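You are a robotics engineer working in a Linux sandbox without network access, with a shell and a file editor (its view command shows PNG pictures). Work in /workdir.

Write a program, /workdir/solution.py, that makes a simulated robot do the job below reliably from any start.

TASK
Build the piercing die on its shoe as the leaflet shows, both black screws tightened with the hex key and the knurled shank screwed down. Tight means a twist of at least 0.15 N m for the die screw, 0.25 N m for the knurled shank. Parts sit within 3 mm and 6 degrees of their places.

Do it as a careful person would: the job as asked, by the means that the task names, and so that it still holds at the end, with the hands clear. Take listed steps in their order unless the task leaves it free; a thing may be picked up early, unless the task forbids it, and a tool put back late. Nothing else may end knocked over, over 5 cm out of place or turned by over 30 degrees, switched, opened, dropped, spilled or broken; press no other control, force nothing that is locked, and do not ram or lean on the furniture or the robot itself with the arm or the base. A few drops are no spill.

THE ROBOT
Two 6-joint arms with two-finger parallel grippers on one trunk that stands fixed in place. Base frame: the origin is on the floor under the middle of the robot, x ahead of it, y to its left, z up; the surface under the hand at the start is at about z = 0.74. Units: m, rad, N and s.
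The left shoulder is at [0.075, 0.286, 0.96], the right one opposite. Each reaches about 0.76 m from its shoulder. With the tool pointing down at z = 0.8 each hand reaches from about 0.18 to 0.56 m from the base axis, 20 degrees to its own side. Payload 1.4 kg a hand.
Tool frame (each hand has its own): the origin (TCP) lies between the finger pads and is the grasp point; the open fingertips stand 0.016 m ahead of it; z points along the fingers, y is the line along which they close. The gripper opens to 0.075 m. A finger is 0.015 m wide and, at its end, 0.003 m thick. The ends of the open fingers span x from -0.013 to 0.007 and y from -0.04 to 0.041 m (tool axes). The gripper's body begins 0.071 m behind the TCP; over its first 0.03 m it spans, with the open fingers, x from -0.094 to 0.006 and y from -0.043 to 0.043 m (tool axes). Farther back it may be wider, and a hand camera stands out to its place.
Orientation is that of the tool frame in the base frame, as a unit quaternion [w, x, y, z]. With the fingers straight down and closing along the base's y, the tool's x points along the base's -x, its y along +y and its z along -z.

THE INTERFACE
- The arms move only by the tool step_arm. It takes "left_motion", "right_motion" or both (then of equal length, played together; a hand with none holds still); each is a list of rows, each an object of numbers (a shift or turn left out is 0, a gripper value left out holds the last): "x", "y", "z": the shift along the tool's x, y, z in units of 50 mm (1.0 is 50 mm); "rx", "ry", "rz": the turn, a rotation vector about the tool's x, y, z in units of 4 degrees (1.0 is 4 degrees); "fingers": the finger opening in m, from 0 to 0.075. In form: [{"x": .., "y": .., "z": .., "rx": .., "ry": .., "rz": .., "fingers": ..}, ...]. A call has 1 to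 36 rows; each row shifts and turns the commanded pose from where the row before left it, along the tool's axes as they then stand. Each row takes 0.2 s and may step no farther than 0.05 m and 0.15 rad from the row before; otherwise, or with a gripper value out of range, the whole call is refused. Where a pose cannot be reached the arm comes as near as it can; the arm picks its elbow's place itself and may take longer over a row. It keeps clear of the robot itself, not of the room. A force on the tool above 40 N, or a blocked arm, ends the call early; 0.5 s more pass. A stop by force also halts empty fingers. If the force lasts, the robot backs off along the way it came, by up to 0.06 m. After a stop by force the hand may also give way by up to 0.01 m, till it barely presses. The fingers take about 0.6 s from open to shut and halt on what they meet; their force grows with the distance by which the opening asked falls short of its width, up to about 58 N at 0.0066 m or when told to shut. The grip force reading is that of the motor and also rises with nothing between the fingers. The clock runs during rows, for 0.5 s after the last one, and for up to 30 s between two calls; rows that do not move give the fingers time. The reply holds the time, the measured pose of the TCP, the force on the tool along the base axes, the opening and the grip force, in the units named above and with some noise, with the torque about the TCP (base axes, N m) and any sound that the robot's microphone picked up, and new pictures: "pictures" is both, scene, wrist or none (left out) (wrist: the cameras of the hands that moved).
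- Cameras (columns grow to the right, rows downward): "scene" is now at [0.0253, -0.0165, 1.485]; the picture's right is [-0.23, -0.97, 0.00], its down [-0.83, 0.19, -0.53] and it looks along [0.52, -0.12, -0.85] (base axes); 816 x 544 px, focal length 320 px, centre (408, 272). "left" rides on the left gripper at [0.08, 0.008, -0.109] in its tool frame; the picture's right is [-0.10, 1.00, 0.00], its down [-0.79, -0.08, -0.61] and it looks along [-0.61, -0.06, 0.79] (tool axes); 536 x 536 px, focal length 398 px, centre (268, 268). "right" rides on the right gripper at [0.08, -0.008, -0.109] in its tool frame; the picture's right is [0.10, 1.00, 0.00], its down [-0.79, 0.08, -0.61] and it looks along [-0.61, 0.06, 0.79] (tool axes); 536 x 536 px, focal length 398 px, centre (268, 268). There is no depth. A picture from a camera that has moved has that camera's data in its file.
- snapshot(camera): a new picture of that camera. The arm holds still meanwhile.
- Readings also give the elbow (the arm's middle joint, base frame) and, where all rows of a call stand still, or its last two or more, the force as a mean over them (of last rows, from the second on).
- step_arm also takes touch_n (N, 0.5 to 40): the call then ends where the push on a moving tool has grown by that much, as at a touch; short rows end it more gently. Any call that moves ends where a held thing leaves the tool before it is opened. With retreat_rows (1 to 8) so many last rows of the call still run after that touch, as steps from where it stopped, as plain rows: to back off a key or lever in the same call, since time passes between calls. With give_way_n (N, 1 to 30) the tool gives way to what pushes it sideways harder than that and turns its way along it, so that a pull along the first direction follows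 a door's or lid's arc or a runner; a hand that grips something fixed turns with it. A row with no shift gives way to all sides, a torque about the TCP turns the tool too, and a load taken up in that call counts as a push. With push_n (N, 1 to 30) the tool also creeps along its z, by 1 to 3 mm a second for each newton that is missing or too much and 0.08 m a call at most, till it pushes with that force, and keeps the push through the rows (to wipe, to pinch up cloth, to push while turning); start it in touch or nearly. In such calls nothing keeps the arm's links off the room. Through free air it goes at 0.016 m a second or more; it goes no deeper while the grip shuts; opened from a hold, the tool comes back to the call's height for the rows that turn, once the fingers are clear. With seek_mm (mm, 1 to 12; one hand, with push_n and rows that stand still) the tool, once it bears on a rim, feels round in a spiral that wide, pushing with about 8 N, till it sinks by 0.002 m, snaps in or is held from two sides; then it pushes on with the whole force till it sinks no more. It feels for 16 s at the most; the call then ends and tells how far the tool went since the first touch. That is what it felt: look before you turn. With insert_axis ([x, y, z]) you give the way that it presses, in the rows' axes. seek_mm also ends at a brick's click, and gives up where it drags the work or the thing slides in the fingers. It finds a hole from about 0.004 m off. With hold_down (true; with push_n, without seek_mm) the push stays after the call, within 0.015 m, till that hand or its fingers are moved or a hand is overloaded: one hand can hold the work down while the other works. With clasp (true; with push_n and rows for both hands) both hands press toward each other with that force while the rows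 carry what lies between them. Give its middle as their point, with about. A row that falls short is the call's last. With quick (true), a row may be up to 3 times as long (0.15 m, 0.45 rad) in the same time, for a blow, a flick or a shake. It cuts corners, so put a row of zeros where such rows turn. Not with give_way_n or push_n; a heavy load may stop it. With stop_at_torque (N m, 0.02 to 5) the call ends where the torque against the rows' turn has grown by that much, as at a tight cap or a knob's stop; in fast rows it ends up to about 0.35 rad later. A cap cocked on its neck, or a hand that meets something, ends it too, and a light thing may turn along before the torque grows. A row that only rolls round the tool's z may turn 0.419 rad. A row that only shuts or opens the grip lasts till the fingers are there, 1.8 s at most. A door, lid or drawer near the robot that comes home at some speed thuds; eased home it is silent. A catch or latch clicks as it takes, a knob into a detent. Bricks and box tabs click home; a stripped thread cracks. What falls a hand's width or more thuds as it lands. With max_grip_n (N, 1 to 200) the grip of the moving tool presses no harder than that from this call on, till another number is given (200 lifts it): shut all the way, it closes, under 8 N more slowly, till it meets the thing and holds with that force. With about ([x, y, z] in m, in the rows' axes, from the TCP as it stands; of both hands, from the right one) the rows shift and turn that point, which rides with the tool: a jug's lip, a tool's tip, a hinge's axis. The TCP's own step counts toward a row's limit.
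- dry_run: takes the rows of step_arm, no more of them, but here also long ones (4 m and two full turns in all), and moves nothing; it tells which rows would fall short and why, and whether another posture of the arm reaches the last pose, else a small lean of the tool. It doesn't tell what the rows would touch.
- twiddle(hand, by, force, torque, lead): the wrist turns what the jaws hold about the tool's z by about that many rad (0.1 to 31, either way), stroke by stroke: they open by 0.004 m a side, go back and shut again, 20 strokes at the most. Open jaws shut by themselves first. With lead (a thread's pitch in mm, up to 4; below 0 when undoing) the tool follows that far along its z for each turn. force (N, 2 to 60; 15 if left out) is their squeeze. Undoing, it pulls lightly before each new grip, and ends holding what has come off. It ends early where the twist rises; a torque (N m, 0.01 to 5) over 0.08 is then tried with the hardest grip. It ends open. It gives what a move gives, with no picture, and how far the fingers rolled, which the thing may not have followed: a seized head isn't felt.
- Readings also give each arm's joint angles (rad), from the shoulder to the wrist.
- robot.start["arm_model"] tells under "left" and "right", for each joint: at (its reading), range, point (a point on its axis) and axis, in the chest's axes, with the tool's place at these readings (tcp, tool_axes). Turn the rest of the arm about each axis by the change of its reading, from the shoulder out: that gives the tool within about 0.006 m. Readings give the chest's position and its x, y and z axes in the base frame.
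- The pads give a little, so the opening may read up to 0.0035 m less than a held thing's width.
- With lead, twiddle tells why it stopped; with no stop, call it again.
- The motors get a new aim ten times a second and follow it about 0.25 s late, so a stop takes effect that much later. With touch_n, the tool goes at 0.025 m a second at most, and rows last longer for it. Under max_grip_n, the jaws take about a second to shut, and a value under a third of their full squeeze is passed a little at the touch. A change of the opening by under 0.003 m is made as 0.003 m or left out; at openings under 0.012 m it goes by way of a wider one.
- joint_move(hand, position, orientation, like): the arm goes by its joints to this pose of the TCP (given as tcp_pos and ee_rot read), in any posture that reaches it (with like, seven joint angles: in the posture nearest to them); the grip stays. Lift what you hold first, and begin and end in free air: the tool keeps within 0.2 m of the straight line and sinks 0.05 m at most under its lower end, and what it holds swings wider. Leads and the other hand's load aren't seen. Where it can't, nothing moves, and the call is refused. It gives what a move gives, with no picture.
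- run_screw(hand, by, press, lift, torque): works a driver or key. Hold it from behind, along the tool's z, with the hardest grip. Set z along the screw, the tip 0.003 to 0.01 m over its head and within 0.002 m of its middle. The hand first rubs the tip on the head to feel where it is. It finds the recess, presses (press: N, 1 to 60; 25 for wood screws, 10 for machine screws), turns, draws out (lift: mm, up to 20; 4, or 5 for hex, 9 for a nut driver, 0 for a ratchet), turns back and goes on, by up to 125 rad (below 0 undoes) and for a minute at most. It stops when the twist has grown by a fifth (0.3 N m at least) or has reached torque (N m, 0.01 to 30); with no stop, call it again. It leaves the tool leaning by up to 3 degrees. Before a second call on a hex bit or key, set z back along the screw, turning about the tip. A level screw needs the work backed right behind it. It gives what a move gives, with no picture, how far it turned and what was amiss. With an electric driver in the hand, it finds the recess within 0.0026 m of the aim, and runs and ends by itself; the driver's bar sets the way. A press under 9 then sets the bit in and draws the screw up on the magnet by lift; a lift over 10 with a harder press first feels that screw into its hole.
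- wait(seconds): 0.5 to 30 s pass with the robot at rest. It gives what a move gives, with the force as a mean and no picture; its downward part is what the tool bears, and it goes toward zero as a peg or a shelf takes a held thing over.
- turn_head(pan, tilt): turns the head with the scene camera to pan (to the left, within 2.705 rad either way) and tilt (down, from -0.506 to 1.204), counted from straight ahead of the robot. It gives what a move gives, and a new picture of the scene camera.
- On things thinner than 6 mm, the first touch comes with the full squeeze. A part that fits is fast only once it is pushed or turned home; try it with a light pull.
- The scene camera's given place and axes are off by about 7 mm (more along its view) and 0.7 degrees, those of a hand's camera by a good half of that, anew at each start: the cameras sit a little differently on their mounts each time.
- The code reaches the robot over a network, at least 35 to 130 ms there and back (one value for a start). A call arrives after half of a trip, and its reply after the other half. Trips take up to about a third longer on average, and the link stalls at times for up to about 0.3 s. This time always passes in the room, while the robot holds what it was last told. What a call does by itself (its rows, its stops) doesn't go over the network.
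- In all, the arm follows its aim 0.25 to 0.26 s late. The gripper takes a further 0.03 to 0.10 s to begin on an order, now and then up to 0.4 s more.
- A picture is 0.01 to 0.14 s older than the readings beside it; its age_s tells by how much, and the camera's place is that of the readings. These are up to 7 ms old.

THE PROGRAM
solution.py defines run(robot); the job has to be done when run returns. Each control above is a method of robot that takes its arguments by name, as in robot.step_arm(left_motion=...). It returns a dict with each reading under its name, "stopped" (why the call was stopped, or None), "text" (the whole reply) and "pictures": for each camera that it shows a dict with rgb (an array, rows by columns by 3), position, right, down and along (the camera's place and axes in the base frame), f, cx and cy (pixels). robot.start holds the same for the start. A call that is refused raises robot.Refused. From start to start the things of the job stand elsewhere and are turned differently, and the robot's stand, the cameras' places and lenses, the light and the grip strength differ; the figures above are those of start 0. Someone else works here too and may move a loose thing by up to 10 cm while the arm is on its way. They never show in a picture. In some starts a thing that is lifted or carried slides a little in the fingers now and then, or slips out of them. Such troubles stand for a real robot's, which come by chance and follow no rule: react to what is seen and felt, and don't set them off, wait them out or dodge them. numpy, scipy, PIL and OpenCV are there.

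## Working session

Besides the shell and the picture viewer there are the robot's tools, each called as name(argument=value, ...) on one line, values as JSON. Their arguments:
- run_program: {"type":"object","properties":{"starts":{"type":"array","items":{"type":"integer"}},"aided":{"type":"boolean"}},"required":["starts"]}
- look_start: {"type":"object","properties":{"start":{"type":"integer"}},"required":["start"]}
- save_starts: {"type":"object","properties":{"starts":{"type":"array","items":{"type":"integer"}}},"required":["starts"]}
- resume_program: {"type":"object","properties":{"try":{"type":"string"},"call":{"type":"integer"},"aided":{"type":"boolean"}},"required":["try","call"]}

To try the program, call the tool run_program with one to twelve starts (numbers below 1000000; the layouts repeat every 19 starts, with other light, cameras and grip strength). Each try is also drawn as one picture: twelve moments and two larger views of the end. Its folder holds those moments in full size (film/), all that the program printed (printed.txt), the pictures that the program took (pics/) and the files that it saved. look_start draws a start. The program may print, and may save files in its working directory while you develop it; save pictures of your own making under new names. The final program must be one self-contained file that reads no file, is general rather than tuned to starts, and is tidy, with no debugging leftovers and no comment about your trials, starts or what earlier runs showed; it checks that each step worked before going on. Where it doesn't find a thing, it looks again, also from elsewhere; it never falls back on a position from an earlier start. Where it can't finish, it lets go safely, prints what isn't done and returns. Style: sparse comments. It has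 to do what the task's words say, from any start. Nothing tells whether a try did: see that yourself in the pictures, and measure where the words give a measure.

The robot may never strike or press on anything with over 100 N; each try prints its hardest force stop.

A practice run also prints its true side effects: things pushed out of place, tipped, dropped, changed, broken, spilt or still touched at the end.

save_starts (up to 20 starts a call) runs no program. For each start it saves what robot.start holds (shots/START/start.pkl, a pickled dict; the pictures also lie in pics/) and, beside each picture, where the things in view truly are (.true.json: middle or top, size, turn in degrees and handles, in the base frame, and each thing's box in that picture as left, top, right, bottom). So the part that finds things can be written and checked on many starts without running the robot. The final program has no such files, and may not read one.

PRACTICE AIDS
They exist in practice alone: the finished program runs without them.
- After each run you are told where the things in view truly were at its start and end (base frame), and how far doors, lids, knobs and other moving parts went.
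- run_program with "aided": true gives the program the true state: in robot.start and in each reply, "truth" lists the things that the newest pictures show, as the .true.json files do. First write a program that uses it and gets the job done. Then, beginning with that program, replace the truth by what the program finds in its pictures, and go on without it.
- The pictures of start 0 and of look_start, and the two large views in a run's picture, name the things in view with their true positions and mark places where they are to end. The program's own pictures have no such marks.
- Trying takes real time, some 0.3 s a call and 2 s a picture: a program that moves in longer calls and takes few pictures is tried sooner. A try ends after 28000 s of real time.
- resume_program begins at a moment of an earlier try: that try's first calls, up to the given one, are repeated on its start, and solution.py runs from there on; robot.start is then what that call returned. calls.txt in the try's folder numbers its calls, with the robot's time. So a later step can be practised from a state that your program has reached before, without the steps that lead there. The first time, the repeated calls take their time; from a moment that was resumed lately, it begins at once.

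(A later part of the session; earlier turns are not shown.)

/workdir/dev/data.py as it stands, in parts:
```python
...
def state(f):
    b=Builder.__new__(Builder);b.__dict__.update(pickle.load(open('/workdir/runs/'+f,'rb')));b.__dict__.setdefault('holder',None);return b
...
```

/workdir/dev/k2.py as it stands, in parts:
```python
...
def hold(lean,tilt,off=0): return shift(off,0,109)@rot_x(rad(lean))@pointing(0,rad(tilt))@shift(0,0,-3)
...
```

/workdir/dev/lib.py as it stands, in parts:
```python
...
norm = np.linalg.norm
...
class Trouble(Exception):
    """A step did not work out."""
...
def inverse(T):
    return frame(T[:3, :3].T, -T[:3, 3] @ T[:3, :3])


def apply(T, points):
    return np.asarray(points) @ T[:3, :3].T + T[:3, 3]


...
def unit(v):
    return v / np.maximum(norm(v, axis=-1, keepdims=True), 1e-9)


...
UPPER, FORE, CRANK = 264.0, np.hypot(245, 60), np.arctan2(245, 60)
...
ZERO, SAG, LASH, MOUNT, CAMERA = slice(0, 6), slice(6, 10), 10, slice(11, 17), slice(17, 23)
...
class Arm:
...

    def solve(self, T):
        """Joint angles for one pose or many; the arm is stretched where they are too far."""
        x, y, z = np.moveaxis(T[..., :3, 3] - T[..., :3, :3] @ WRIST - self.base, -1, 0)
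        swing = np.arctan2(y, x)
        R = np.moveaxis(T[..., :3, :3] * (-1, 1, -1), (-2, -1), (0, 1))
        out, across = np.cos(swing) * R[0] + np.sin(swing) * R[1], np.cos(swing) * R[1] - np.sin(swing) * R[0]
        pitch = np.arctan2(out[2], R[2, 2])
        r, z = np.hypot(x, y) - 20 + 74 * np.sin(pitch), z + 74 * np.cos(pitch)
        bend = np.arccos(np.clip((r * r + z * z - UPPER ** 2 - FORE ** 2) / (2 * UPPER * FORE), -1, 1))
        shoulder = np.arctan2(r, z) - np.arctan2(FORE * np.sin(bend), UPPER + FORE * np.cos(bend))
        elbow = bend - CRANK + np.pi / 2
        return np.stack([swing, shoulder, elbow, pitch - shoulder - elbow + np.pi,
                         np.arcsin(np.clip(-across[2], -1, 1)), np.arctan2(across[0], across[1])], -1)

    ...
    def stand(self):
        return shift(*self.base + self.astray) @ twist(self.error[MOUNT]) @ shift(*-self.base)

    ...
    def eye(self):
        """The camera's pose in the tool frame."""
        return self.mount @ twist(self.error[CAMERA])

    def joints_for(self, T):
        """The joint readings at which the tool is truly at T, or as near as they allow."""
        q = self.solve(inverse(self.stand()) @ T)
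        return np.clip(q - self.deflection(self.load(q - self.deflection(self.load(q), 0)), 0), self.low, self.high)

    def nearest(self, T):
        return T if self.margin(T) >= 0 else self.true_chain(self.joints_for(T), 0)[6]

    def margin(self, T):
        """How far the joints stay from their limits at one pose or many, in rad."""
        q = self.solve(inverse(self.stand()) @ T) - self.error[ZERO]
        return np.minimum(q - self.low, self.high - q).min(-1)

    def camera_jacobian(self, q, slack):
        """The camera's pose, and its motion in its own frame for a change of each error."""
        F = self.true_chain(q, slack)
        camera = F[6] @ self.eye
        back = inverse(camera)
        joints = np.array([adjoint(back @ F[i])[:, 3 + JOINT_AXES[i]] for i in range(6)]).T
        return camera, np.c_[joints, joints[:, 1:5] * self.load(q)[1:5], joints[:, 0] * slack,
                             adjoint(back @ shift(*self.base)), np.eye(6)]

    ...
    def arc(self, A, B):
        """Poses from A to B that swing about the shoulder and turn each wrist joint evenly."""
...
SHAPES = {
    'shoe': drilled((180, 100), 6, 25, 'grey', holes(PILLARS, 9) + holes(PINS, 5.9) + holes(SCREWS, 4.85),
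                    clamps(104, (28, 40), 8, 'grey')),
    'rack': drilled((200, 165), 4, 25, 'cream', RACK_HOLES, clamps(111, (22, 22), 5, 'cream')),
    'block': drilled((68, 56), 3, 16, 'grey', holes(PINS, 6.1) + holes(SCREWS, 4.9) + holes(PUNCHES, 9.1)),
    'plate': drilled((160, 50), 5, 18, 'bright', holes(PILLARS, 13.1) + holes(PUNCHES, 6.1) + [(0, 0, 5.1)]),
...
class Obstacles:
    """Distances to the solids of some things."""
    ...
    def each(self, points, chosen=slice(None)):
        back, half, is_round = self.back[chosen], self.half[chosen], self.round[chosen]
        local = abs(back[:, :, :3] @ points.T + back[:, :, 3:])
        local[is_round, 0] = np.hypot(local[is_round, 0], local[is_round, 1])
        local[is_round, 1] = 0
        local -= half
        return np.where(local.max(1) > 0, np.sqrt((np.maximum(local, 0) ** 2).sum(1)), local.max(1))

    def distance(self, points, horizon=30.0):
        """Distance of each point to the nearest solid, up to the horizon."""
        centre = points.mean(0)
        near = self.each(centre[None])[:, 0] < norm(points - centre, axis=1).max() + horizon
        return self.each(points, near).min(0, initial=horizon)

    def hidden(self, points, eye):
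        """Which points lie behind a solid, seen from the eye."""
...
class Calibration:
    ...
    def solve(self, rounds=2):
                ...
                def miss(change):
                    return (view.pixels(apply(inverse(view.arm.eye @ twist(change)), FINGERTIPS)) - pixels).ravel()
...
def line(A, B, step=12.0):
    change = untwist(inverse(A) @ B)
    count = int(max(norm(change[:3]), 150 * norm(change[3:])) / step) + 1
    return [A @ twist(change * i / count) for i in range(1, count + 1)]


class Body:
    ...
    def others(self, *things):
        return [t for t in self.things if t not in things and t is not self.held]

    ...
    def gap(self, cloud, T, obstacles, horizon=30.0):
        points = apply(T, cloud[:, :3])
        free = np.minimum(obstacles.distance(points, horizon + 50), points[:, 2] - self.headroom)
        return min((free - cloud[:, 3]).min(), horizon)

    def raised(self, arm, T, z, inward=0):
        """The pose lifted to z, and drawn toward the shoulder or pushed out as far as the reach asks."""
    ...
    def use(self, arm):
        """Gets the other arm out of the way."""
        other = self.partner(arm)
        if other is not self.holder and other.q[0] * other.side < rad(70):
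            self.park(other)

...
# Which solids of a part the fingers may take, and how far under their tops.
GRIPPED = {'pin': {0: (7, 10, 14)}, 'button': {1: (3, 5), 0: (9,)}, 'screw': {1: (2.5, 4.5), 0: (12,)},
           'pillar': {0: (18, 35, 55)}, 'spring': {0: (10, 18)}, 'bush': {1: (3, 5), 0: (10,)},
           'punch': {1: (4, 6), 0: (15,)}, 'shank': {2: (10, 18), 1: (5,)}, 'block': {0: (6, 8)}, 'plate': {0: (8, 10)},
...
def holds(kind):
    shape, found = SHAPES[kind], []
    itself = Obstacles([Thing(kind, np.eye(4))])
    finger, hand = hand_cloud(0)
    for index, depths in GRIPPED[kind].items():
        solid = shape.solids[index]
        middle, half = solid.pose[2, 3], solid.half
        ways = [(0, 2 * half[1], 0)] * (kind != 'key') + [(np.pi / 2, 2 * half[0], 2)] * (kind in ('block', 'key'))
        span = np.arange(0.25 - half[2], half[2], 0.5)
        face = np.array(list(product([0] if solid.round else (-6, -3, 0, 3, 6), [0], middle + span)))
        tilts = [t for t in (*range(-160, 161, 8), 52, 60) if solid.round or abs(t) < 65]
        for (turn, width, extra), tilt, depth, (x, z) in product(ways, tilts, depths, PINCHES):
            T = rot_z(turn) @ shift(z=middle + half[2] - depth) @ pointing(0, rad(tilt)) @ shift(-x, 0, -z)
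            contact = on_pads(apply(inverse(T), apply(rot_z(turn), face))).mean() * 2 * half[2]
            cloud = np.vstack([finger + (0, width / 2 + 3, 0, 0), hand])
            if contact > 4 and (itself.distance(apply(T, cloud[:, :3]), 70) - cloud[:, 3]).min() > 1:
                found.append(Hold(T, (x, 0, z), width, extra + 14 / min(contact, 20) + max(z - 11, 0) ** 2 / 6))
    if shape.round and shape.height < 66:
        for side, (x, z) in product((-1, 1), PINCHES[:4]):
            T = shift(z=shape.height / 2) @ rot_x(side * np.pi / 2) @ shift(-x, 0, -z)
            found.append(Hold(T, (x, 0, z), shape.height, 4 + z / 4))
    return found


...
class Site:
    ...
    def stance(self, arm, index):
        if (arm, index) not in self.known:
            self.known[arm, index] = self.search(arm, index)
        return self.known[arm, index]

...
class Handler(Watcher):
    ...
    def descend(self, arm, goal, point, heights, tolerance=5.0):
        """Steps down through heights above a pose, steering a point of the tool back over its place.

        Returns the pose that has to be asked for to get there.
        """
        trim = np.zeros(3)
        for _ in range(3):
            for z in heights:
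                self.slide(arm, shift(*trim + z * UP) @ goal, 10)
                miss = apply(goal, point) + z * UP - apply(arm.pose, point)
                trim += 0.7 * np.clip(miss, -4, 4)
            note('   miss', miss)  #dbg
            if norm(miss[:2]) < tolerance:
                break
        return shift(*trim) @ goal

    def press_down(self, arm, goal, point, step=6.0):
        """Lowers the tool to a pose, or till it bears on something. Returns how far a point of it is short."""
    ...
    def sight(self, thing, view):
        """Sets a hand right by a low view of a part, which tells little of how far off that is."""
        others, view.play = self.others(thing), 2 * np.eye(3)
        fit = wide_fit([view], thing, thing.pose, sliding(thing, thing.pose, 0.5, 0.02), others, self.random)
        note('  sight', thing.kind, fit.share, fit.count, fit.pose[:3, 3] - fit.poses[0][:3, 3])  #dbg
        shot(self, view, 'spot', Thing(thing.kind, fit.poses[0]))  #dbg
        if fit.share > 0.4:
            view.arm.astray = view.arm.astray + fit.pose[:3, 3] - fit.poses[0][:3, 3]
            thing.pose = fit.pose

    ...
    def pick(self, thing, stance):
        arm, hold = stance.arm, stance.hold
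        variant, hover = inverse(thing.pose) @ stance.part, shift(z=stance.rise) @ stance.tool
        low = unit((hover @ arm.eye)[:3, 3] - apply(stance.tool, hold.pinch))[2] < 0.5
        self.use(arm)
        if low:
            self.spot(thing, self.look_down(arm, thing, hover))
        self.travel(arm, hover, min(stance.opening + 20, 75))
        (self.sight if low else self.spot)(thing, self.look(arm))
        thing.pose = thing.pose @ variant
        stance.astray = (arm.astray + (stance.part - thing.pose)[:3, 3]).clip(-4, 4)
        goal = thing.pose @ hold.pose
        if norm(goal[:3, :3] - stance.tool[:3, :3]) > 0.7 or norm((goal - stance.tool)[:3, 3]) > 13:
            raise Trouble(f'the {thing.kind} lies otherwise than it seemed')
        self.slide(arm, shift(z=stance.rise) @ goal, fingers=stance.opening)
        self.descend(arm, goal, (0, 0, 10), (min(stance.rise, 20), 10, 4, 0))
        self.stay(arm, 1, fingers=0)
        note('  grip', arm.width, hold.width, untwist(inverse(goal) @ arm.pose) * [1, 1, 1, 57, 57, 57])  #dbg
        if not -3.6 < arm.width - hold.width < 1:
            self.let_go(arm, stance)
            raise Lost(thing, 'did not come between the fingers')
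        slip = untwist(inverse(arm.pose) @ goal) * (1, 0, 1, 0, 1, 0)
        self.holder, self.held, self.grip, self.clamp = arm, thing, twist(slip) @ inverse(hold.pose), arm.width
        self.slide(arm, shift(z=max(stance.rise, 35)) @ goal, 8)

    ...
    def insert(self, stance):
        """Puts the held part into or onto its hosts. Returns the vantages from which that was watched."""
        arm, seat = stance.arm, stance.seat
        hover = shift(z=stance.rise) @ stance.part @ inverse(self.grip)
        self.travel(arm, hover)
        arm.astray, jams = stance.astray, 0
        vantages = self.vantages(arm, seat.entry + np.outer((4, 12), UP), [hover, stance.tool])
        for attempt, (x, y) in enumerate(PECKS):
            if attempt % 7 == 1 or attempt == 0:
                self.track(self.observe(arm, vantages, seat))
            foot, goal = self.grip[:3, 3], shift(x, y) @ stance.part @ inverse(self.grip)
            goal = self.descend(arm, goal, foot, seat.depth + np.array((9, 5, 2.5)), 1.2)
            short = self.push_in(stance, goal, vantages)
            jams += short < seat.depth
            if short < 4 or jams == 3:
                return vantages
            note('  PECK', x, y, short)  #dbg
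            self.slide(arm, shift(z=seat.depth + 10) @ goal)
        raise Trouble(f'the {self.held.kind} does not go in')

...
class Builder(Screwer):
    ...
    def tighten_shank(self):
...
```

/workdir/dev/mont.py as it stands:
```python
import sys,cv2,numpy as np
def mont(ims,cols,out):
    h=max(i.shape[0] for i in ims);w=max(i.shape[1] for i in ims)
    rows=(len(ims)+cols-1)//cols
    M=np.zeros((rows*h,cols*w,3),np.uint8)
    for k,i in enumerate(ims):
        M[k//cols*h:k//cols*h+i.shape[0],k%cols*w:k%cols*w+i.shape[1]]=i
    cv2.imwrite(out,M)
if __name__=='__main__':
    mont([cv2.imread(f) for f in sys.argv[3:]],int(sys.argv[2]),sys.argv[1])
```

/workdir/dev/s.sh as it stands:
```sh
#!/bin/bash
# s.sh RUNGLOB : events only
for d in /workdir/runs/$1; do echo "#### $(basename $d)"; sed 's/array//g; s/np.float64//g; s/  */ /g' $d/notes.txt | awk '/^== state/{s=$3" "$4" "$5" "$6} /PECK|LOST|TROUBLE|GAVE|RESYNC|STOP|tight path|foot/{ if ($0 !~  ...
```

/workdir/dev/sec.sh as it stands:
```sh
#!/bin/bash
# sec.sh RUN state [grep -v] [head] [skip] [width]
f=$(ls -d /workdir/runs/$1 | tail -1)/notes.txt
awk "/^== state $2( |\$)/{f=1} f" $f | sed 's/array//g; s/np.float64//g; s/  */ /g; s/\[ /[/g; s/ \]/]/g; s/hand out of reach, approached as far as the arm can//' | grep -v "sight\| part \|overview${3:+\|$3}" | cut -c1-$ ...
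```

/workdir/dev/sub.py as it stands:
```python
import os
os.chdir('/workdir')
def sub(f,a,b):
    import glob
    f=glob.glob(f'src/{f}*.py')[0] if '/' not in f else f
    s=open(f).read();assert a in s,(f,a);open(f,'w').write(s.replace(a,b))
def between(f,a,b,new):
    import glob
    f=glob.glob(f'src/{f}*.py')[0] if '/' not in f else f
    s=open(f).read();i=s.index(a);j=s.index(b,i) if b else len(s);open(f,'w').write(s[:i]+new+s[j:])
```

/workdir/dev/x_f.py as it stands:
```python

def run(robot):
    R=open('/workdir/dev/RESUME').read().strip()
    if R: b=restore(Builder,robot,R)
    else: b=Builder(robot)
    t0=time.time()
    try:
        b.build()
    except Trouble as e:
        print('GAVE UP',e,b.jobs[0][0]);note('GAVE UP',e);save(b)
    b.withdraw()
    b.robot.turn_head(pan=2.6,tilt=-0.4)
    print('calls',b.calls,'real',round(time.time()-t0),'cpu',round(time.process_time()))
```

run_program(starts=[0,2,5,6,7,8], aided=true)

```text
start 0: the program ran to its end; ended at 2571 s after 1987 calls; force stops 0; side effects: none; picture: runs/049_start0/film.png
truly, at the start (base frame, m): guide pillar middle [0.543, 0.17, 0.801], turned -90.0 degrees; dowel pin middle [0.351, 0.018, 0.757], turned 85.0 degrees; die button middle [0.639, 0.057, 0.752], turned 127.0 degrees; die spring middle [0.608, -0.252, 0.765], turned 170.0 degrees; guide bush middle [0.384, -0.483, 0.753], turned 12.0 degrees; punch middle [0.46, -0.041, 0.764], turned 135.0 degrees; guide pillar middle [0.543, 0.12, 0.801], turned -90.0 degrees; dowel pin middle [0.64, -0.068, 0.757], turned 45.0 degrees; die button middle [0.355, 0.138, 0.752], turned -172.0 degrees; die spring middle [0.368, -0.235, 0.765], turned -133.0 degrees; guide bush middle [0.41, -0.542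, 0.753], turned 16.0 degrees; punch middle [0.495, 0.293, 0.764], turned -67.0 degrees; die block middle [0.561, -0.335, 0.748], turned -111.0 degrees; punch plate middle [0.39, -0.366, 0.749], turned 92.0 degrees; die screw middle [0.377, 0.073, 0.745], turned -111.0 degrees; die screw middle [0.359, -0.143, 0.745], turned -143.0 degrees
truly, at the end (base frame, m): guide pillar middle [0.543, 0.17, 0.801], turned -90.0 degrees; die button middle [0.508, -0.148, 0.778], turned 68.0 degrees; die spring middle [0.608, -0.252, 0.765], turned 170.0 degrees; punch middle [0.46, -0.041, 0.764], turned 135.0 degrees; guide pillar middle [0.543, 0.12, 0.801], turned -90.0 degrees; guide bush middle [0.41, -0.542, 0.753], turned 16.0 degrees; punch middle [0.495, 0.293, 0.764], turned -67.0 degrees; die block middle [0.508, -0.161, 0.773], turned -90.0 degrees; die screw middle [0.49, -0.137, 0.774], turned 175.0 degrees; knurled shank middle [0.363, -0.055, 0.759], turned -170.0 degrees
GAVE UP no key is within reach put the key back
calls 1986 real 1496 cpu 106

start 2: the program ran to its end; ended at 2265 s after 1553 calls; force stops 0; side effects: none; picture: runs/049_start2/film.png
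truly, at the start (base frame, m): guide pillar middle [0.393, 0.32, 0.801], turned -90.0 degrees; dowel pin middle [0.231, 0.273, 0.757], turned 53.0 degrees; die button middle [0.361, 0.134, 0.749], turned 57.0 degrees; die spring middle [0.341, -0.324, 0.765], turned -91.0 degrees; guide bush middle [0.2, -0.126, 0.753], turned 93.0 degrees; punch middle [0.542, 0.072, 0.764], turned -108.0 degrees; guide pillar middle [0.393, 0.27, 0.801], turned -90.0 degrees; dowel pin middle [0.272, -0.043, 0.757], turned 32.0 degrees; die button middle [0.365, 0.4, 0.752], turned 60.0 degrees; die spring middle [0.524, -0.286, 0.765], turned -66.0 degrees; guide bush middle [0.49, -0.11, 0.753], turned 75.0 degrees; punch middle [0.415, 0.008, 0.764], turned -28.0 degrees; die block middle [0.395, -0.191, 0.748], turned -29.0 degrees; punch plate middle [0.331, -0.423, 0.749], turned -174.0 degrees; die screw middle [0.237, -0.057, 0.745], turned -50.0 degrees; die screw middle [0.496, 0.273, 0.745], turned -112.0 degrees
truly, at the end (base frame, m): die spring middle [0.358, 0.048, 0.79], turned -46.0 degrees; guide bush middle [0.2, -0.126, 0.753], turned 93.0 degrees; guide pillar middle [0.358, -0.068, 0.8], turned -59.0 degrees; dowel pin middle [0.34, -0.033, 0.763], turned 123.0 degrees; die button middle [0.358, -0.022, 0.778], turned -67.0 degrees; die spring middle [0.358, -0.068, 0.79], turned -21.0 degrees; guide bush middle [0.358, -0.068, 0.829], turned 115.0 degrees; die block middle [0.358, -0.01, 0.773], turned 90.0 degrees; punch plate middle [0.359, -0.01, 0.824], turned -90.0 degrees; red hex key middle [0.471, -0.389, 0.805], turned -89.0 degrees
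GAVE UP the bush could not be brought to its place fit a bush
calls 1552 real 1339 cpu 186

start 5: the program ran to its end; ended at 2288 s after 1620 calls; force stops 0; side effects: none; picture: runs/049_start5/film.png
truly, at the start (base frame, m): guide pillar middle [0.443, 0.22, 0.801], turned -90.0 degrees; dowel pin middle [0.268, -0.089, 0.757], turned 175.0 degrees; die button middle [0.256, 0.218, 0.752], turned 31.0 degrees; die spring middle [0.432, -0.527, 0.765], turned -177.0 degrees; guide bush middle [0.504, -0.3, 0.753], turned -120.0 degrees; punch middle [0.506, 0.082, 0.764], turned -141.0 degrees; guide pillar middle [0.443, 0.17, 0.801], turned -90.0 degrees; dowel pin middle [0.328, -0.005, 0.757], turned -52.0 degrees; die button middle [0.292, -0.011, 0.752], turned 174.0 degrees; die spring middle [0.284, -0.247, 0.765], turned -157.0 degrees; guide bush middle [0.357, -0.277, 0.753], turned -104.0 degrees; punch middle [0.605, 0.206, 0.764], turned 135.0 degrees; die block middle [0.488, -0.389, 0.748], turned 161.0 degrees; punch plate middle [0.327, -0.341, 0.749], turned -3.0 degrees; die screw middle [0.511, 0.158, 0.745], turned -147.0 degrees; die screw middle [0.52, 0.02, 0.745], turned -23.0 degrees
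truly, at the end (base frame, m): guide pillar middle [0.408, -0.168, 0.8], turned -79.0 degrees; guide pillar middle [0.407, -0.052, 0.8], turned -91.0 degrees; guide bush middle [0.408, -0.167, 0.829], turned 7.0 degrees; knurled shank middle [0.407, -0.109, 0.859], turned 160.0 degrees
calls 1619 real 1457 cpu 109

start 6: the program ran to its end; ended at 1908 s after 1459 calls; force stops 0; side effects: none; picture: runs/049_start6/film.png
truly, at the start (base frame, m): dowel pin middle [0.603, 0.152, 0.757], turned 38.0 degrees; die button middle [0.339, 0.273, 0.752], turned -14.0 degrees; die spring middle [0.474, -0.258, 0.765], turned -132.0 degrees; guide bush middle [0.628, -0.336, 0.753], turned 16.0 degrees; punch middle [0.405, 0.367, 0.764], turned -26.0 degrees; guide pillar middle [0.543, 0.22, 0.801], turned -90.0 degrees; dowel pin middle [0.429, 0.021, 0.757], turned 0.0 degrees; die button middle [0.73, 0.241, 0.752], turned 157.0 degrees; die spring middle [0.609, -0.072, 0.765], turned -179.0 degrees; guide bush middle [0.415, -0.262, 0.753], turned 161.0 degrees; punch middle [0.541, -0.199, 0.764], turned 98.0 degrees; die block middle [0.629, 0.056, 0.748], turned -148.0 degrees; punch plate middle [0.466, -0.541, 0.749], turned -8.0 degrees; die screw middle [0.334, 0.219, 0.745], turned -16.0 degrees; die screw middle [0.346, 0.116, 0.745], turned 129.0 degrees; knurled shank middle [0.434, 0.142, 0.781], turned -146.0 degrees
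truly, at the end (base frame, m): guide pillar middle [0.508, -0.118, 0.8], turned -90.0 degrees; die button middle [0.508, -0.073, 0.778], turned 22.0 degrees; die spring middle [0.508, -0.118, 0.79], turned -103.0 degrees; guide bush middle [0.509, -0.001, 0.829], turned 52.0 degrees; punch middle [0.508, -0.047, 0.82], turned -123.0 degrees; guide pillar middle [0.509, -0.002, 0.8], turned -76.0 degrees; dowel pin middle [0.49, -0.083, 0.763], turned -12.0 degrees; die button middle [0.508, -0.047, 0.778], turned 97.0 degrees; die spring middle [0.508, -0.001, 0.79], turned -149.0 degrees; guide bush middle [0.508, -0.118, 0.829], turned -69.0 degrees; punch middle [0.508, -0.072, 0.82], turned 122.0 degrees; die block middle [0.508, -0.06, 0.773], turned -90.0 degrees; punch plate middle [0.508, -0.06, 0.824], turned 89.0 degrees; die screw middle [0.49, -0.037, 0.774], turned 101.0 degrees; knurled shank middle [0.508, -0.06, 0.864], turned -162.0 degrees
GAVE UP the shank does not get tight screw the shank down
calls 1458 real 1167 cpu 94

start 7: the program ran to its end; ended at 2079 s after 1592 calls; force stops 0; side effects: none; picture: runs/049_start7/film.png
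truly, at the start (base frame, m): guide pillar middle [0.493, 0.22, 0.801], turned -90.0 degrees; dowel pin middle [0.679, 0.254, 0.757], turned 27.0 degrees; die button middle [0.355, -0.011, 0.752], turned 60.0 degrees; die spring middle [0.543, -0.247, 0.765], turned 82.0 degrees; guide bush middle [0.648, -0.454, 0.753], turned 148.0 degrees; punch middle [0.592, 0.055, 0.764], turned 88.0 degrees; guide pillar middle [0.493, 0.17, 0.801], turned -90.0 degrees; dowel pin middle [0.675, 0.124, 0.757], turned -64.0 degrees; die button middle [0.302, -0.008, 0.752], turned -31.0 degrees; guide bush middle [0.474, -0.432, 0.753], turned 7.0 degrees; punch middle [0.55, -0.174, 0.764], turned 139.0 degrees; die block middle [0.322, -0.142, 0.748], turned -55.0 degrees; punch plate middle [0.342, -0.385, 0.749], turned -119.0 degrees; die screw middle [0.315, 0.245, 0.745], turned -135.0 degrees; die screw middle [0.555, 0.019, 0.745], turned 98.0 degrees; knurled shank middle [0.509, 0.326, 0.759], turned -160.0 degrees
truly, at the end (base frame, m): guide pillar middle [0.493, 0.22, 0.801], turned -90.0 degrees; die button middle [0.458, -0.097, 0.778], turned 180.0 degrees; die spring middle [0.543, -0.247, 0.765], turned 82.0 degrees; guide bush middle [0.648, -0.454, 0.753], turned 148.0 degrees; punch middle [0.592, 0.055, 0.764], turned 88.0 degrees; guide pillar middle [0.493, 0.17, 0.801], turned -90.0 degrees; die button middle [0.458, -0.122, 0.778], turned 72.0 degrees; die spring middle [0.53, -0.324, 0.765], turned 108.0 degrees; guide bush middle [0.474, -0.432, 0.753], turned 7.0 degrees; punch middle [0.55, -0.174, 0.764], turned 139.0 degrees; die block middle [0.458, -0.11, 0.773], turned 90.0 degrees; punch plate middle [0.342, -0.385, 0.749], turned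 -119.0 degrees; die screw middle [0.44, -0.087, 0.774], turned 105.0 degrees; knurled shank middle [0.509, 0.326, 0.759], turned -160.0 degrees
GAVE UP no key is within reach put the key back
calls 1591 real 1192 cpu 102

start 8: the program ran to its end; ended at 2214 s after 1612 calls; force stops 0; side effects: none; picture: runs/049_start8/film.png
truly, at the start (base frame, m): guide pillar middle [0.493, 0.32, 0.801], turned -90.0 degrees; dowel pin middle [0.578, 0.172, 0.757], turned -164.0 degrees; die button middle [0.311, 0.144, 0.752], turned 121.0 degrees; die spring middle [0.607, -0.239, 0.765], turned 77.0 degrees; guide bush middle [0.518, -0.176, 0.753], turned -167.0 degrees; dowel pin middle [0.329, 0.372, 0.757], turned 111.0 degrees; die button middle [0.54, 0.021, 0.752], turned 141.0 degrees; die spring middle [0.589, -0.068, 0.765], turned 34.0 degrees; guide bush middle [0.616, -0.126, 0.753], turned 105.0 degrees; punch middle [0.446, -0.161, 0.764], turned 142.0 degrees; die block middle [0.349, -0.155, 0.748], turned 166.0 degrees; punch plate middle [0.458, -0.31, 0.749], turned 104.0 degrees; die screw middle [0.285, 0.324, 0.745], turned -95.0 degrees; die screw middle [0.286, 0.267, 0.745], turned 93.0 degrees; knurled shank middle [0.612, 0.056, 0.759], turned -55.0 degrees; red hex key middle [0.568, -0.39, 0.805], turned -90.0 degrees
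truly, at the end (base frame, m): punch middle [0.601, 0.295, 0.764], turned -117.0 degrees; die spring middle [0.589, -0.068, 0.765], turned 34.0 degrees
GAVE UP no key is within reach put the key back
calls 1611 real 1265 cpu 106
```

```bash
cd /workdir; dev/s.sh '049*' 50 500; grep -h "REFUSED" runs/049*/notes.txt | cut -c1-200 | sort | uniq -c | sort -rn | head -5; grep -c " lag " runs/049*/notes.txt
```

```text
#### 049_start0

[290 fit a button]  foot [ 0.04 -0.5 -11.85];
[401 fit a screw] LOST the screw did not come between the fingers;
[1323   ] LOST the key is not where it was;
[1392 put the key]  foot [ 9.7 -4.85 -2.21];  PECK 0.0 0.0 inf;  foot [-1.07 2.1 -3.04];  PECK -0.0 0.0 inf; LOST the key is not where it was; GAVE UP no key is within reach;

#### 049_start2

[276 fit a button]  foot [ 0.28 -0.3 -11.23];
[314 fit a button]  tight path -0.11 right [ 401.92 -175.32 109.91] [;
[690   ]  tight path -0.23 left [405.26 142.41 156.57] [220;  tight path -0.22 left [405.47 141.59 158.29] [220;
[942   ]  foot [ 0.54 2.04 -3.58];  PECK 0.0 0.0 inf;
[1051 fit a spring]  foot [ 0.46 -0.72 -89.12];
[1102 fit a spring]  foot [ 0.19 0.01 -85.99];  PECK 0.0 0.0 4.32;
[1259 fit a bush] LOST the bush is not where it was; LOST the bush is not where it was; LOST the bush is not where it was; LOST the bush is not where it was; LOST the bush is not where it was; LOST the bush is not where it was; LOST the bush is not where it was; LOST the bush is not where it was; GAVE UP the bush could not be brought to its place;

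#### 049_start5

[284 fit a button]  foot [ 0.36 0.29 -10.11];
[992   ]  foot [ 1.65 0.01 -2. ];  PECK 0.0 0.0 inf;  foot [ 0.33 0.32 -2.19];  PECK -0.0 0.0 inf;  foot [-2.01 0.92 -2.99];  PECK -0.41 1.75 inf;  foot [-0.55 -0.24 -2.8 ];  PECK -1.72 0.52 inf;  foot [-1.17 -1.59 -2.85];  PECK -1.31 -1.23 inf;
[1143 fit a spring]  foot [ 0.29 0.34 -86.75];  PECK 0.0 0.0 4.14;  foot [ 0.79 0.97 -86.65];  PECK -0.0 0.0 4.4;  foot [ -0.58 -0.37 -85.76];
[1509 fit a shank]  foot [ -0.03 0.08 -10.73];

#### 049_start6

[293 fit a button]  foot [ 0.07 0.31 -8.96];
[372 fit a screw]  foot [ 0.42 -0.1 -13.64];
[1301 fit a bush]  foot [ -0.01 -0.91 -26.33];
[1417 fit a shank]  foot [-0.35 -0.57 -8.82];
[1455 screw the shank]  tight path -18.64 right [501.03 -64.68 180. ] [50; TROUBLE no clear path;  tight path -18.64 right [501.03 -64.68 180. ] [50; TROUBLE no clear path;  tight path -18.64 right [501.03 -64.68 180. ] [50; TROUBLE no clear path; GAVE UP the shank does not get tight;

#### 049_start7

[309 fit a button]  foot [ 0.27 -0.37 -9.92];
[344 fit a button]  foot [ 0.57 -0.19 -10.31];
[1053   ] LOST the key is not where it was;
[1461 put the key] GAVE UP no key is within reach;

#### 049_start8

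[290 fit a button]  foot [ -0.37 0.04 -11.81];
[326 fit a button]  foot [ -0.32 -0.2 -12.03];
[398 fit a screw]  STOP left stopped in row 5 (left hand): the held ; LOST the screw slipped out of the fingers;  foot [ 1.18 -2.9 -1.53];  PECK 0.0 0.0 inf;  foot [ 2.9 -2.52 -2.13];  PECK -0.0 0.0 inf;
[1053   ] LOST the key is not where it was;
[1475 put the key]  STOP right stopped in row 6 (right hand): the arm; GAVE UP no key is within reach;

runs/049_start0/notes.txt:3
runs/049_start2/notes.txt:1
runs/049_start5/notes.txt:4
runs/049_start6/notes.txt:7
runs/049_start7/notes.txt:14
runs/049_start8/notes.txt:9
```

```bash
cd /workdir; dev/sec.sh 049_start7 1053 "wide" 24; echo; dev/sec.sh 049_start8 1053 "wide" 18; echo; dev/sec.sh 049_start0 1323 "wide" 16; cat dev/sh.py; ls runs/049_start7/shots | awk -F_ '$1>1053 && $1<1100' | grep png
```

```text
== state 1053 
 lag left [3.6 -0.49 -4.26] [0.56 0.03 0.06] None
 lag right [3.8 -3.35 3.91] [0.83 0.49 0.08] None
 vantages 72 [(1, 422, 122, 15), (1, 573, 89, 20)]
 host right 0.41 59 [1.11 0.55 0.24 0.01 -0.05 -0.07] [2. 2. 2.]
 host left 0.6 63 [-0.49 1.75 -2.74 -0.16 -0.09 0.] [1.06 1.66 0.69]
 host left 0.69 52 [-0.93 0.99 -1.23 -0.11 0. -0.] [0.64 1.88 0.81]
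 track 3 0.83 242 [-2.6 0.34 -0.26] slip [0.07 0.01 -0.11 -0.15 -0.2 -0.14] arm [-3.9 4.61 0.09] [1.19 0.51 0.49]
 miss [45.84 -20.74 51.67]
 miss [60.2 -24.16 44.06]
 miss [43.96 -14.59 40.89]
 down -58.66 -1 [-83.85 31.98] F [-6.3 2.1 -0.5] -2.9
 spot key q -2.93 0.64 share 0.11 97 [-11. -8. 0.] [0.77 0.02 0.04 -0.2]
LOST the key is not where it was
sweep 84 11 2 0
 settle 2 [-2.1 -0.3 -1.] [0.03 -0.01 0.02]
sweep 213 23 19 0
 lag right [2.83 -0.8 -4.33] [0.73 0.05 -1.22] None
 lag left [-1.62 -1.73 -4.83] [0.52 -0.39 -2.14] None
sweep 552 36 128 0
 lag right [-5.14 0.58 0.51] [-1.25 -0.3 0.77] None
sweep 566 36 118 2
== state 1461 put the key back
 lag right [-2.87 -1.51 -4.04] [-0.06 0.84 0.48] None

== state 1053 
 lag right [2.85 -4.46 0.03] [3.21 -3.4 1.67] None
 vantages 100 [(1, 413, 135, 23), (1, 474, 87, 14)]
 host right 0.06 34 [-1.19 0.34 -0.24 -0.02 -0. -0.] [2. 2. 2.]
 host left 0.53 64 [-2.55 0.94 -3.07 -0.08 -0.05 0.04] [1.28 1.27 0.9]
 host left 0.64 59 [0.39 0.78 -1.39 -0.03 0.05 0.] [0.44 1.9 0.65]
 track 3 0.82 268 [-6.39 -4.62 -6.01] slip [-0.64 -0.11 1.34 -0.24 -1. -0.2] arm [-8.1 -1.6 -3.96] [0.81 0.39 0.44]
 miss [65.59 -2.25 51.88]
 miss [59.25 -1.61 43.46]
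 miss [60.14 -0.07 41.81]
 down -62.51 -1 [-97.18 4.17] F [6. -0.3 -1.4] -1.4
 spot key q -2.99 0.72 share 0.08 99 [-11. 8.5 0.] [0.29 0.58 -0.03 -0.04]
LOST the key is not where it was
 lag right [3.22 3.27 2.9] [1.87 0.93 1.52] None
 lag right [-0.07 3.01 4.97] [0.55 -0.57 3.96] None
sweep 75 13 0 0
sweep 230 24 14 0
 lag right [-2.42 -4.51 1.99] [-0.75 -1.51 0.29] None

== state 1323 
 lag right [0.07 1.57 -2.13] [4.18 -1.6 1.15] None
 vantages 34 [(1, 585, 98, 11), (1, 491, 128, 14)]
 lag left [3.21 3.48 1.52] [3.9 0.67 1.05] None
 host right 0.0 0 [0. 0. 0. 0. 0. 0.] [2. 2. 2.]
 host left 0.69 51 [-0.63 0.61 -1.57 -0.08 -0.02 0.01] [0.74 1.96 0.56]
 host left 0.72 57 [-1.61 0. -1.63 -0.08 -0.1 0.01] [1.26 1.58 0.63]
 track 3 0.88 224 [1.18 -5.9 -2.56] slip [-0.64 0.14 2.33 0.1 -2.33 -0.03] arm [1.29 -0.22 -0.95] [1.42 0.51 0.42]
 miss [4.75 -0.85 4.51]
 miss [3.89 26.52 20.75]
 miss [57.47 -29.34 53.93]
 down -67.82 -1 [-73.5 23.04] F [-1.8 1.1 0.5] -1.6
 spot key q -2.9 0.52 share 0.2 92 [10.5 -11. 0.] [-0.15 0.09 -0.15 1.]
LOST the key is not where it was
 settle 2 [6.3 0.4 1.4] [0.02 0.02 0.06]
sweep 70 10 1 0
import sys,glob,cv2
from mont import mont
d=sorted(glob.glob(f'/workdir/runs/{sys.argv[1]}'))[-1];pat=sys.argv[2] if len(sys.argv)>2 else '';lo,hi=(int(a) for a in sys.argv[3:5]) if len(sys.argv)>4 else (0,1e9)
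F=[f for f in sorted(glob.glob(d+'/shots/*.png')) if any(p in f.split('/')[-1] for p in pat.split(',')) and lo<=int(f.split('/')[-1][:4])<=hi][:16]
mont([cv2.imread(f) for f in F],4 if len(F)>6 or len(F)==4 else min(3,len(F)),'/workdir/v/a.png');print(len(F))
1069_181_nohost.png
1069_182_track.png
1069_183_track.png
1069_184_track.png
1085_185_spot.png
```

```bash
cd /workdir; dev/sec.sh 049_start2 1259 "wide" 12; dev/sec.sh 049_start0 401 "wide\|host" 14;  dev/sec.sh 049_start8 398 "wide\|host" 32; cd dev; python sh.py 049_start2 spot 1259 1380
```

```text
== state 1259 fit a bush
bush plan left 0.4 1.56 tilt 0 [1.5 0. 33.] drop 6 [182.95 -131.06 13.5] to [340.22 44.71 75.]
 spot bush q 0.0 0.0 share 0.0 0 [-11. -11. 0.] 
LOST the bush is not where it was
sweep 59 9 2 0
bush plan left 0.45 1.64 tilt -8 [3.02 0. 32.68] drop 6 [180.39 -130.58 13.5] to [340.22 44.71 75.]
 spot bush q 0.0 0.0 share 0.0 0 [-11. -11. 0.] 
LOST the bush is not where it was
 settle 2 [-0.4 0.6 -0.8] [-0.01 0. 0.01]
sweep 59 11 0 0
bush plan left 0.53 1.56 tilt 0 [1.5 0. 33.] drop 6 [180.89 -130.05 13.5] to [340.22 44.71 75.]
 spot bush q 0.0 0.0 share 0.0 0 [-11. -11. 0.] 
== state 401 fit a screw
screw plan right 0.45 0.42 tilt 88 [-12.89 0. 12.45] drop 0 [378.79 70.22 6.13] to [355.13 14.87 3.86]
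 spot screw q 1.88 1.0 share 0.88 68 [-0.5 3. 0.] [-0.05 0.14 -0.02 -0.3]
 miss [0.36 0.51 -0.59]
 grip 11.4 8.0 [0.81 1.62 -0.8 -0.2 0.31 -0.19]
LOST the screw did not come between the fingers
sweep 45 9 0 0
screw plan left 3.06 2.68 tilt 64 [-10.37 0. 32.9] drop 0 [375.72 71.99 6.13] to [525.62 -185.96 24.5]
 spot screw q 1.54 1.0 share 0.66 71 [1.5 -1.5 0.] [0.01 -0.21 0.07 0.07]
 miss [0.24 0.66 -2.54]
 grip 12.0 13.0 [2.07 0.31 -1.51 -0.05 0.98 -0.14]
 vantages 100 [(1, 302, -97, 14), (1, 346, -157, 25)]
 track 3 0.47 92 [-1. 0.74 0.7] slip [1.75 0.61 -1.67 -0.08 0.48 0.08] arm [0.85 -1.1 1.53] [0.38 0.3 0.26]
 miss [0.58 -0.55 0.43]
== state 398 fit a screw
screw plan left 0.89 1.77 tilt 48 [-7.17 0. 34.98] drop 0 [276.83 273.31 6.13] to [479.37 -18.22 24.5]
 spot screw q 1.47 1.0 share 0.67 61 [2.5 -1. 0.] [0.35 0.14 -0.27 0.14]
 miss [-0.06 -0.8 -3.43]
 grip 12.0 13.0 [3.57 1.02 -1.8 -0.28 0.73 0.04]
 STOP left stopped in row 5 (left hand): the held thing left the tool; the commanded pose is now the measured one [] [-1. 0. -0.5] 0.0
LOST the screw slipped out of the fingers
sweep 45 6 0 0
screw plan left 0.82 1.93 tilt 52 [-7.74 0. 34.45] drop 0 [324.36 159.5 6.13] to [479.37 -18.22 24.5]
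 spot screw q 1.5 1.0 share 0.65 63 [0. -0.5 0.] [0.25 -0.13 -0.31 0.01]
 miss [0.18 -0.87 -2.78]
 grip 11.8 13.0 [2.15 0.11 -1.86 -0.16 0.39 0.38]
 vantages 100 [(0, 158, 134, 16), (1, 300, -133, 21)]
 track 2 0.45 66 [0.56 0.18 -0.17] slip [-0.15 0.14 0.03 -0.02 -0.18 0.01] arm [0.31 0.2 -0.28] [0.48 0.34 0.3]
 miss [0.57 -0.13 -0.42]
 down 14.48 9.16 [0.69 0.43] F [-3.2 2.6 7.2] 1.2
 track 2 0.39 51 [-0.08 1.94 -1.27] slip [2.04 -0.2 -0.98 0.02 1.13 -0.03] arm [0.31 0.2 -0.28] [0.48 0.37 0.33]
 foot [1.18 -2.9 -1.53]
 PECK 0.0 0.0 inf
 track 2 0.5 68 [-0.2 2.44 -2.26] slip [0.98 0.2 0.39 -0.02 0.94 0.01] arm [0.53 1.96 -1.39] [0.46 0.35 0.33]
 miss [-0.09 -0.7 -0.09]
 down 12.67 8.45 [1.53 -0.21] F [-3.4 3.1 7.9] 1.3
 track 2 0.46 48 [1.81 -0.34 3.68] slip [-0.01 0.06 -0.57 -0.01 -0.08 0.01] arm [2.6 1.3 1.93] [0.65 0.36 0.33]
 foot [2.9 -2.52 -2.13]
 PECK -0.0 0.0 inf
 miss [0.11 -0.65 0.42]
 down 0.9 -1 [0.63 0.26] F [1.9 -0.6 1.3] 1.9
 inspect screw 0.77 86 [-0.19 0.27 0.26] 0.06 [0.77, 0.39, 0.34, 0.27, 0.31] (([-3.37, -14.78, 0.]), 117.0, 0)
== state 489 tighten the screws
key plan 12.89 right tilt 40.0 12 [126, 126]
 spot key q 1.5 0.93 share 0.65 108 [-0.5 -1.5 0.] [-1.26 -1.14 -0.59 0.16]
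 miss [0.25 -0.49 -0.26]
3
```

View /workdir/v/a.png

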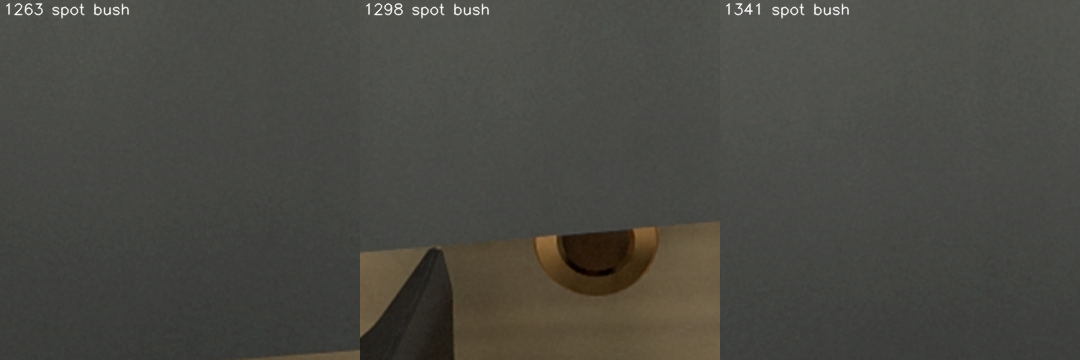

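```bash
cd /workdir; cat > /tmp/e.py <<'EOF'
from sub import *
sub('m1_','''    def solve(self, T):
        """Joint angles for one pose or many; the arm is stretched where they are too far."""''','''    def solve(self, T, straightest=0.0):
        """Joint angles for one pose or many; the arm is stretched toward those that are too far."""''')
sub('m1_',"(2 * UPPER * FORE), -1, 1))\n","(2 * UPPER * FORE), -1, np.cos(straightest)))\n")
sub('m1_',"        q = self.solve(inverse(self.stand()) @ T)\n        return np.clip","        q = self.solve(inverse(self.stand()) @ T, self.low[2] + self.error[2] + CRANK - np.pi / 2)\n        return np.clip")
between('m1_','        """How far the joints stay from','    def camera_jacobian','''        """How far the joints stay from their limits at one pose or many: in rad, or in dm of reach."""
        q = self.solve(inverse(self.stand()) @ T) - self.error[ZERO]
        room = np.minimum(q - self.low, self.high - q)
        return np.minimum(room.min(-1), room[..., 2] * (0.27 + 0.64 * abs(room[..., 2])))

''')
sub('m8_',"""            if norm(miss[:2]) < tolerance:
                break
""","""            if norm(miss[:2]) < tolerance:
                break
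        if norm(miss) > 10:
            raise Trouble(f'the {arm.name} hand does not get to its place')
""")
sub('m8_',"if short < 4 or jams == 3","if short < 6 or jams == 3")
sub('m8_',"""        low = unit((hover @ arm.eye)[:3, 3] - apply(stance.tool, hold.pinch))[2] < 0.5
        self.use(arm)
        if low:
""","""        eye, pinch = (hover @ arm.eye)[:3, 3], apply(stance.tool, hold.pinch)
        around = pinch + np.vstack([np.eye(3)[:2], -np.eye(3)[:2]]) * 10
        poor = unit(eye - pinch)[2] < 0.5 or Obstacles(self.others(thing)).hidden(around, eye).sum() > 1
        self.use(arm)
        if poor:
""")
sub('m8_',"(self.sight if low else self.spot)","(self.sight if poor else self.spot)")
sub('m8_',"Sets a hand right by a low view of a part, which tells little of how far off that is.","Sets a hand right by a low or partial view of a part whose place is known.")
sub('m7_',"""            cloud = np.vstack([finger + (0, width / 2 + 3, 0, 0), hand])
            if contact > 4 and (itself.distance(apply(T, cloud[:, :3]), 70) - cloud[:, 3]).min() > 1:
""","""            cloud = np.vstack([finger + (0, width / 2 + 3, 0, 0), hand])
            collar = itself.each(apply(T, finger[:, :3] + (0, width / 2, 0)))[itself.half[:, 0, 0] > half[0]]
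            if contact > 4 and (collar > 2.5).all() and (itself.distance(apply(T, cloud[:, :3]), 70) - cloud[:, 3]).min() > 1:
""")
sub('m7_',"'screw': {1: (2.5, 4.5), 0: (12,)}","'screw': {1: (2.5, 4.5), 0: (11, 14)}")
sub('m7_',"'button': {1: (3, 5), 0: (9,)}","'button': {1: (3, 5), 0: (7, 10)}")
sub('m7_',"'bush': {1: (3, 5), 0: (10,)}","'bush': {1: (3, 5), 0: (8, 11)}")
EOF
PYTHONPATH=dev python /tmp/e.py; python dev/build.py dev/x_common.py dev/x_f.py; cd dev; cat p2.py; cat > d7.py <<'EOF'
from data import *
import lib
lib.note=lambda *a:print(*a)
np.set_printoptions(precision=2,suppress=True,linewidth=170)
b=state('049_start6/state1455.pkl')
for t in b.things: t.shape=SHAPES[t.kind]
def travel(arm,goal,f=None):
    print(arm.name,arm.pose,goal,arm.margin(arm.pose),arm.margin(goal),arm.q,arm.solve(goal),arm.width)
    cloud=b.cloud(arm,58);ob=Obstacles(b.others())
    for inward,z in product((0,80),(0,220,260,310)):
        a,c=(b.raised(arm,T,z,inward) for T in (arm.pose,goal))
        path=[arm.nearest(T) for T in line(arm.pose,a)+arm.arc(a,c)+line(c,goal)]
        print(inward,z,np.round([b.gap(cloud,T,ob,45) for T in path]),np.round([arm.margin(T) for T in arm.arc(a,c)],2))
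    raise SystemExit
b.travel=travel;b.use=lambda a:0
b.tighten_shank()
EOF
OMP_NUM_THREADS=1 python d7.py
```

```text
from p1 import *
import sys
from multiprocessing import Pool
def job(n):
    b=layout(n);t0=time.time()
    for t in b.things:
        if t.kind in SHAPES: t.shape=SHAPES[t.kind]
    B=[a.base[:2] for a in b.arms]
    s=[t for t in b.things if t.kind=='shank']
    h=''
    if s: d=min((s[0].middle[:2]-x for x in B),key=norm);h=f'shank r{norm(d):.0f} t{np.degrees(np.arccos(s[0].pose[2,2])):.0f} a{np.degrees(wrap(np.arctan2(s[0].pose[1,2],s[0].pose[0,2])-np.arctan2(d[1],d[0]))):.0f}'
    o=dry(b,False);print(n,h,f'{time.time()-t0:.0f}s\n   '+'\n   '.join(o),flush=True)
if __name__=='__main__':
    with Pool(2) as p: p.map(job,[int(a) for a in sys.argv[1:]] or range(19),1)
stroke right 168 5.162417418727894 (0, 0, 8) tilt 24.000000000000004
right [[ -0.75  -0.49   0.45 500.38]
 [ -0.42   0.87   0.25 -66.54]
 [ -0.52   0.    -0.86 179.82]
 [  0.     0.     0.     1.  ]] [[  0.36  -0.92  -0.16 504.3 ]
 [ -0.84  -0.4    0.37 -67.84]
 [ -0.41   0.    -0.91 170.61]
 [  0.     0.     0.     1.  ]] 0.8069337577734854 -0.20454879937846301 [ 0.51  0.57  1.37  0.61 -0.    0.01] [0.43 1.19 0.24 1.71 0.42 1.55] 34.1
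0 0 [20. 19. 19. 19. 19. 19. 19. 19. 19. 20. 20. 19. 19. 18. 18. 17. 17. 16. 16. 15. 14. 14. 13. 13. 12. 11. 11. 11. 10. 10.  9.  9. 16.] [0.77 0.73 0.69 0.66 0.62 0.59 0.56 0.53 0.5  0.47 0.44 0.42 0.39 0.37 0.35 0.32 0.3  0.28 0.26 0.24 0.22 0.2  0.18 0.17 0.15 0.13 0.12 0.1  0.09 0.07 0.04]
0 220 [25. 33. 41. 45. 45. 45. 45. 45. 45. 45. 45. 45. 45. 45. 45. 45. 45. 45. 45. 45. 45. 45. 45. 45. 45. 45. 45. 45. 45. 45. 45. 45. 45. 45. 45. 39. 30. 22. 14. 19. 16.] [0.58 0.56 0.53 0.51 0.48 0.46 0.44 0.42 0.4  0.38 0.37 0.35 0.34 0.32 0.31 0.3  0.29 0.28 0.27 0.26 0.24 0.22 0.2  0.18 0.16 0.13 0.11 0.09 0.07 0.05 0.04]
0 260 [26. 35. 45. 45. 45. 45. 45. 45. 45. 45. 45. 45. 45. 45. 45. 45. 45. 45. 45. 45. 45. 45. 45. 45. 45. 45. 45. 45. 45. 45. 45. 45. 45. 45. 45. 45. 45. 45. 45. 45. 45. 45.
 45. 43. 35. 27. 20. 13. 19. 16.] [0.38 0.36 0.35 0.34 0.33 0.32 0.32 0.31 0.3  0.3  0.3  0.3  0.3  0.28 0.27 0.25 0.23 0.22 0.2  0.18 0.17 0.15 0.14 0.12 0.11 0.09 0.08 0.06 0.05 0.04 0.02]
0 310 [26. 36. 45. 45. 45. 45. 45. 45. 45. 45. 45. 45. 45. 45. 45. 45. 45. 45. 45. 45. 45. 45. 45. 45. 45. 45. 45. 45. 45. 45. 45. 43. 38. 34. 30. 26. 22. 19. 18. 18. 18. 16.
 16.] [ 0.07  0.06  0.05  0.04  0.04  0.03  0.02  0.01  0.01  0.   -0.   -0.02 -0.04 -0.05 -0.06 -0.08 -0.09 -0.11 -0.12 -0.13 -0.14 -0.16 -0.18 -0.2  -0.2  -0.2  -0.2  -0.2
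 -0.2  -0.2  -0.2 ]
80 0 [22. 25. 31. 39. 45. 45. 45. 45. 45. 45. 45. 45. 45. 45. 45. 45. 45. 45. 45. 45. 45. 45. 45. 44. 43. 42. 41. 40. 40. 39. 39. 39. 38. 38. 38. 38. 38. 38. 27. 15.  4. -3.
 -2.  7. 16.] [1.02 1.   0.97 0.95 0.92 0.9  0.88 0.85 0.83 0.81 0.78 0.76 0.74 0.71 0.69 0.67 0.65 0.63 0.6  0.58 0.56 0.54 0.52 0.49 0.47 0.45 0.43 0.41 0.39 0.36 0.34]
80 220 [24. 30. 38. 45. 45. 45. 45. 45. 45. 45. 45. 45. 45. 45. 45. 45. 45. 45. 45. 45. 45. 45. 45. 45. 45. 45. 45. 45. 45. 45. 45. 45. 45. 45. 45. 45. 45. 45. 45. 45. 39. 30.
 22. 16. 10. 10. 16.] [0.87 0.84 0.82 0.79 0.76 0.74 0.71 0.69 0.66 0.64 0.62 0.59 0.57 0.54 0.52 0.5  0.47 0.45 0.43 0.4  0.38 0.36 0.33 0.31 0.29 0.26 0.24 0.22 0.19 0.17 0.15]
80 260 [25. 33. 42. 45. 45. 45. 45. 45. 45. 45. 45. 45. 45. 45. 45. 45. 45. 45. 45. 45. 45. 45. 45. 45. 45. 45. 45. 45. 45. 45. 45. 45. 45. 45. 45. 45. 45. 45. 45. 45. 45. 45.
 45. 45. 45. 45. 43. 35. 27. 20. 13. 19. 16.] [0.71 0.69 0.66 0.63 0.61 0.58 0.56 0.54 0.51 0.49 0.46 0.44 0.42 0.39 0.37 0.35 0.33 0.3  0.28 0.26 0.24 0.22 0.19 0.17 0.15 0.13 0.11 0.09 0.06 0.04 0.02]
80 310 [26. 34. 44. 45. 45. 45. 45. 45. 45. 45. 45. 45. 45. 45. 45. 45. 45. 45. 45. 45. 45. 45. 45. 45. 45. 45. 45. 45. 45. 45. 45. 45. 45. 44. 39. 34. 30. 25. 21. 18. 16. 15.
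 18. 16. 16.] [ 0.52  0.51  0.49  0.48  0.47  0.46  0.44  0.43  0.42  0.4   0.39  0.38  0.36  0.35  0.33  0.32  0.3   0.27  0.25  0.23  0.21  0.18  0.16  0.14  0.11  0.09  0.06  0.04
  0.01 -0.05 -0.2 ]
```

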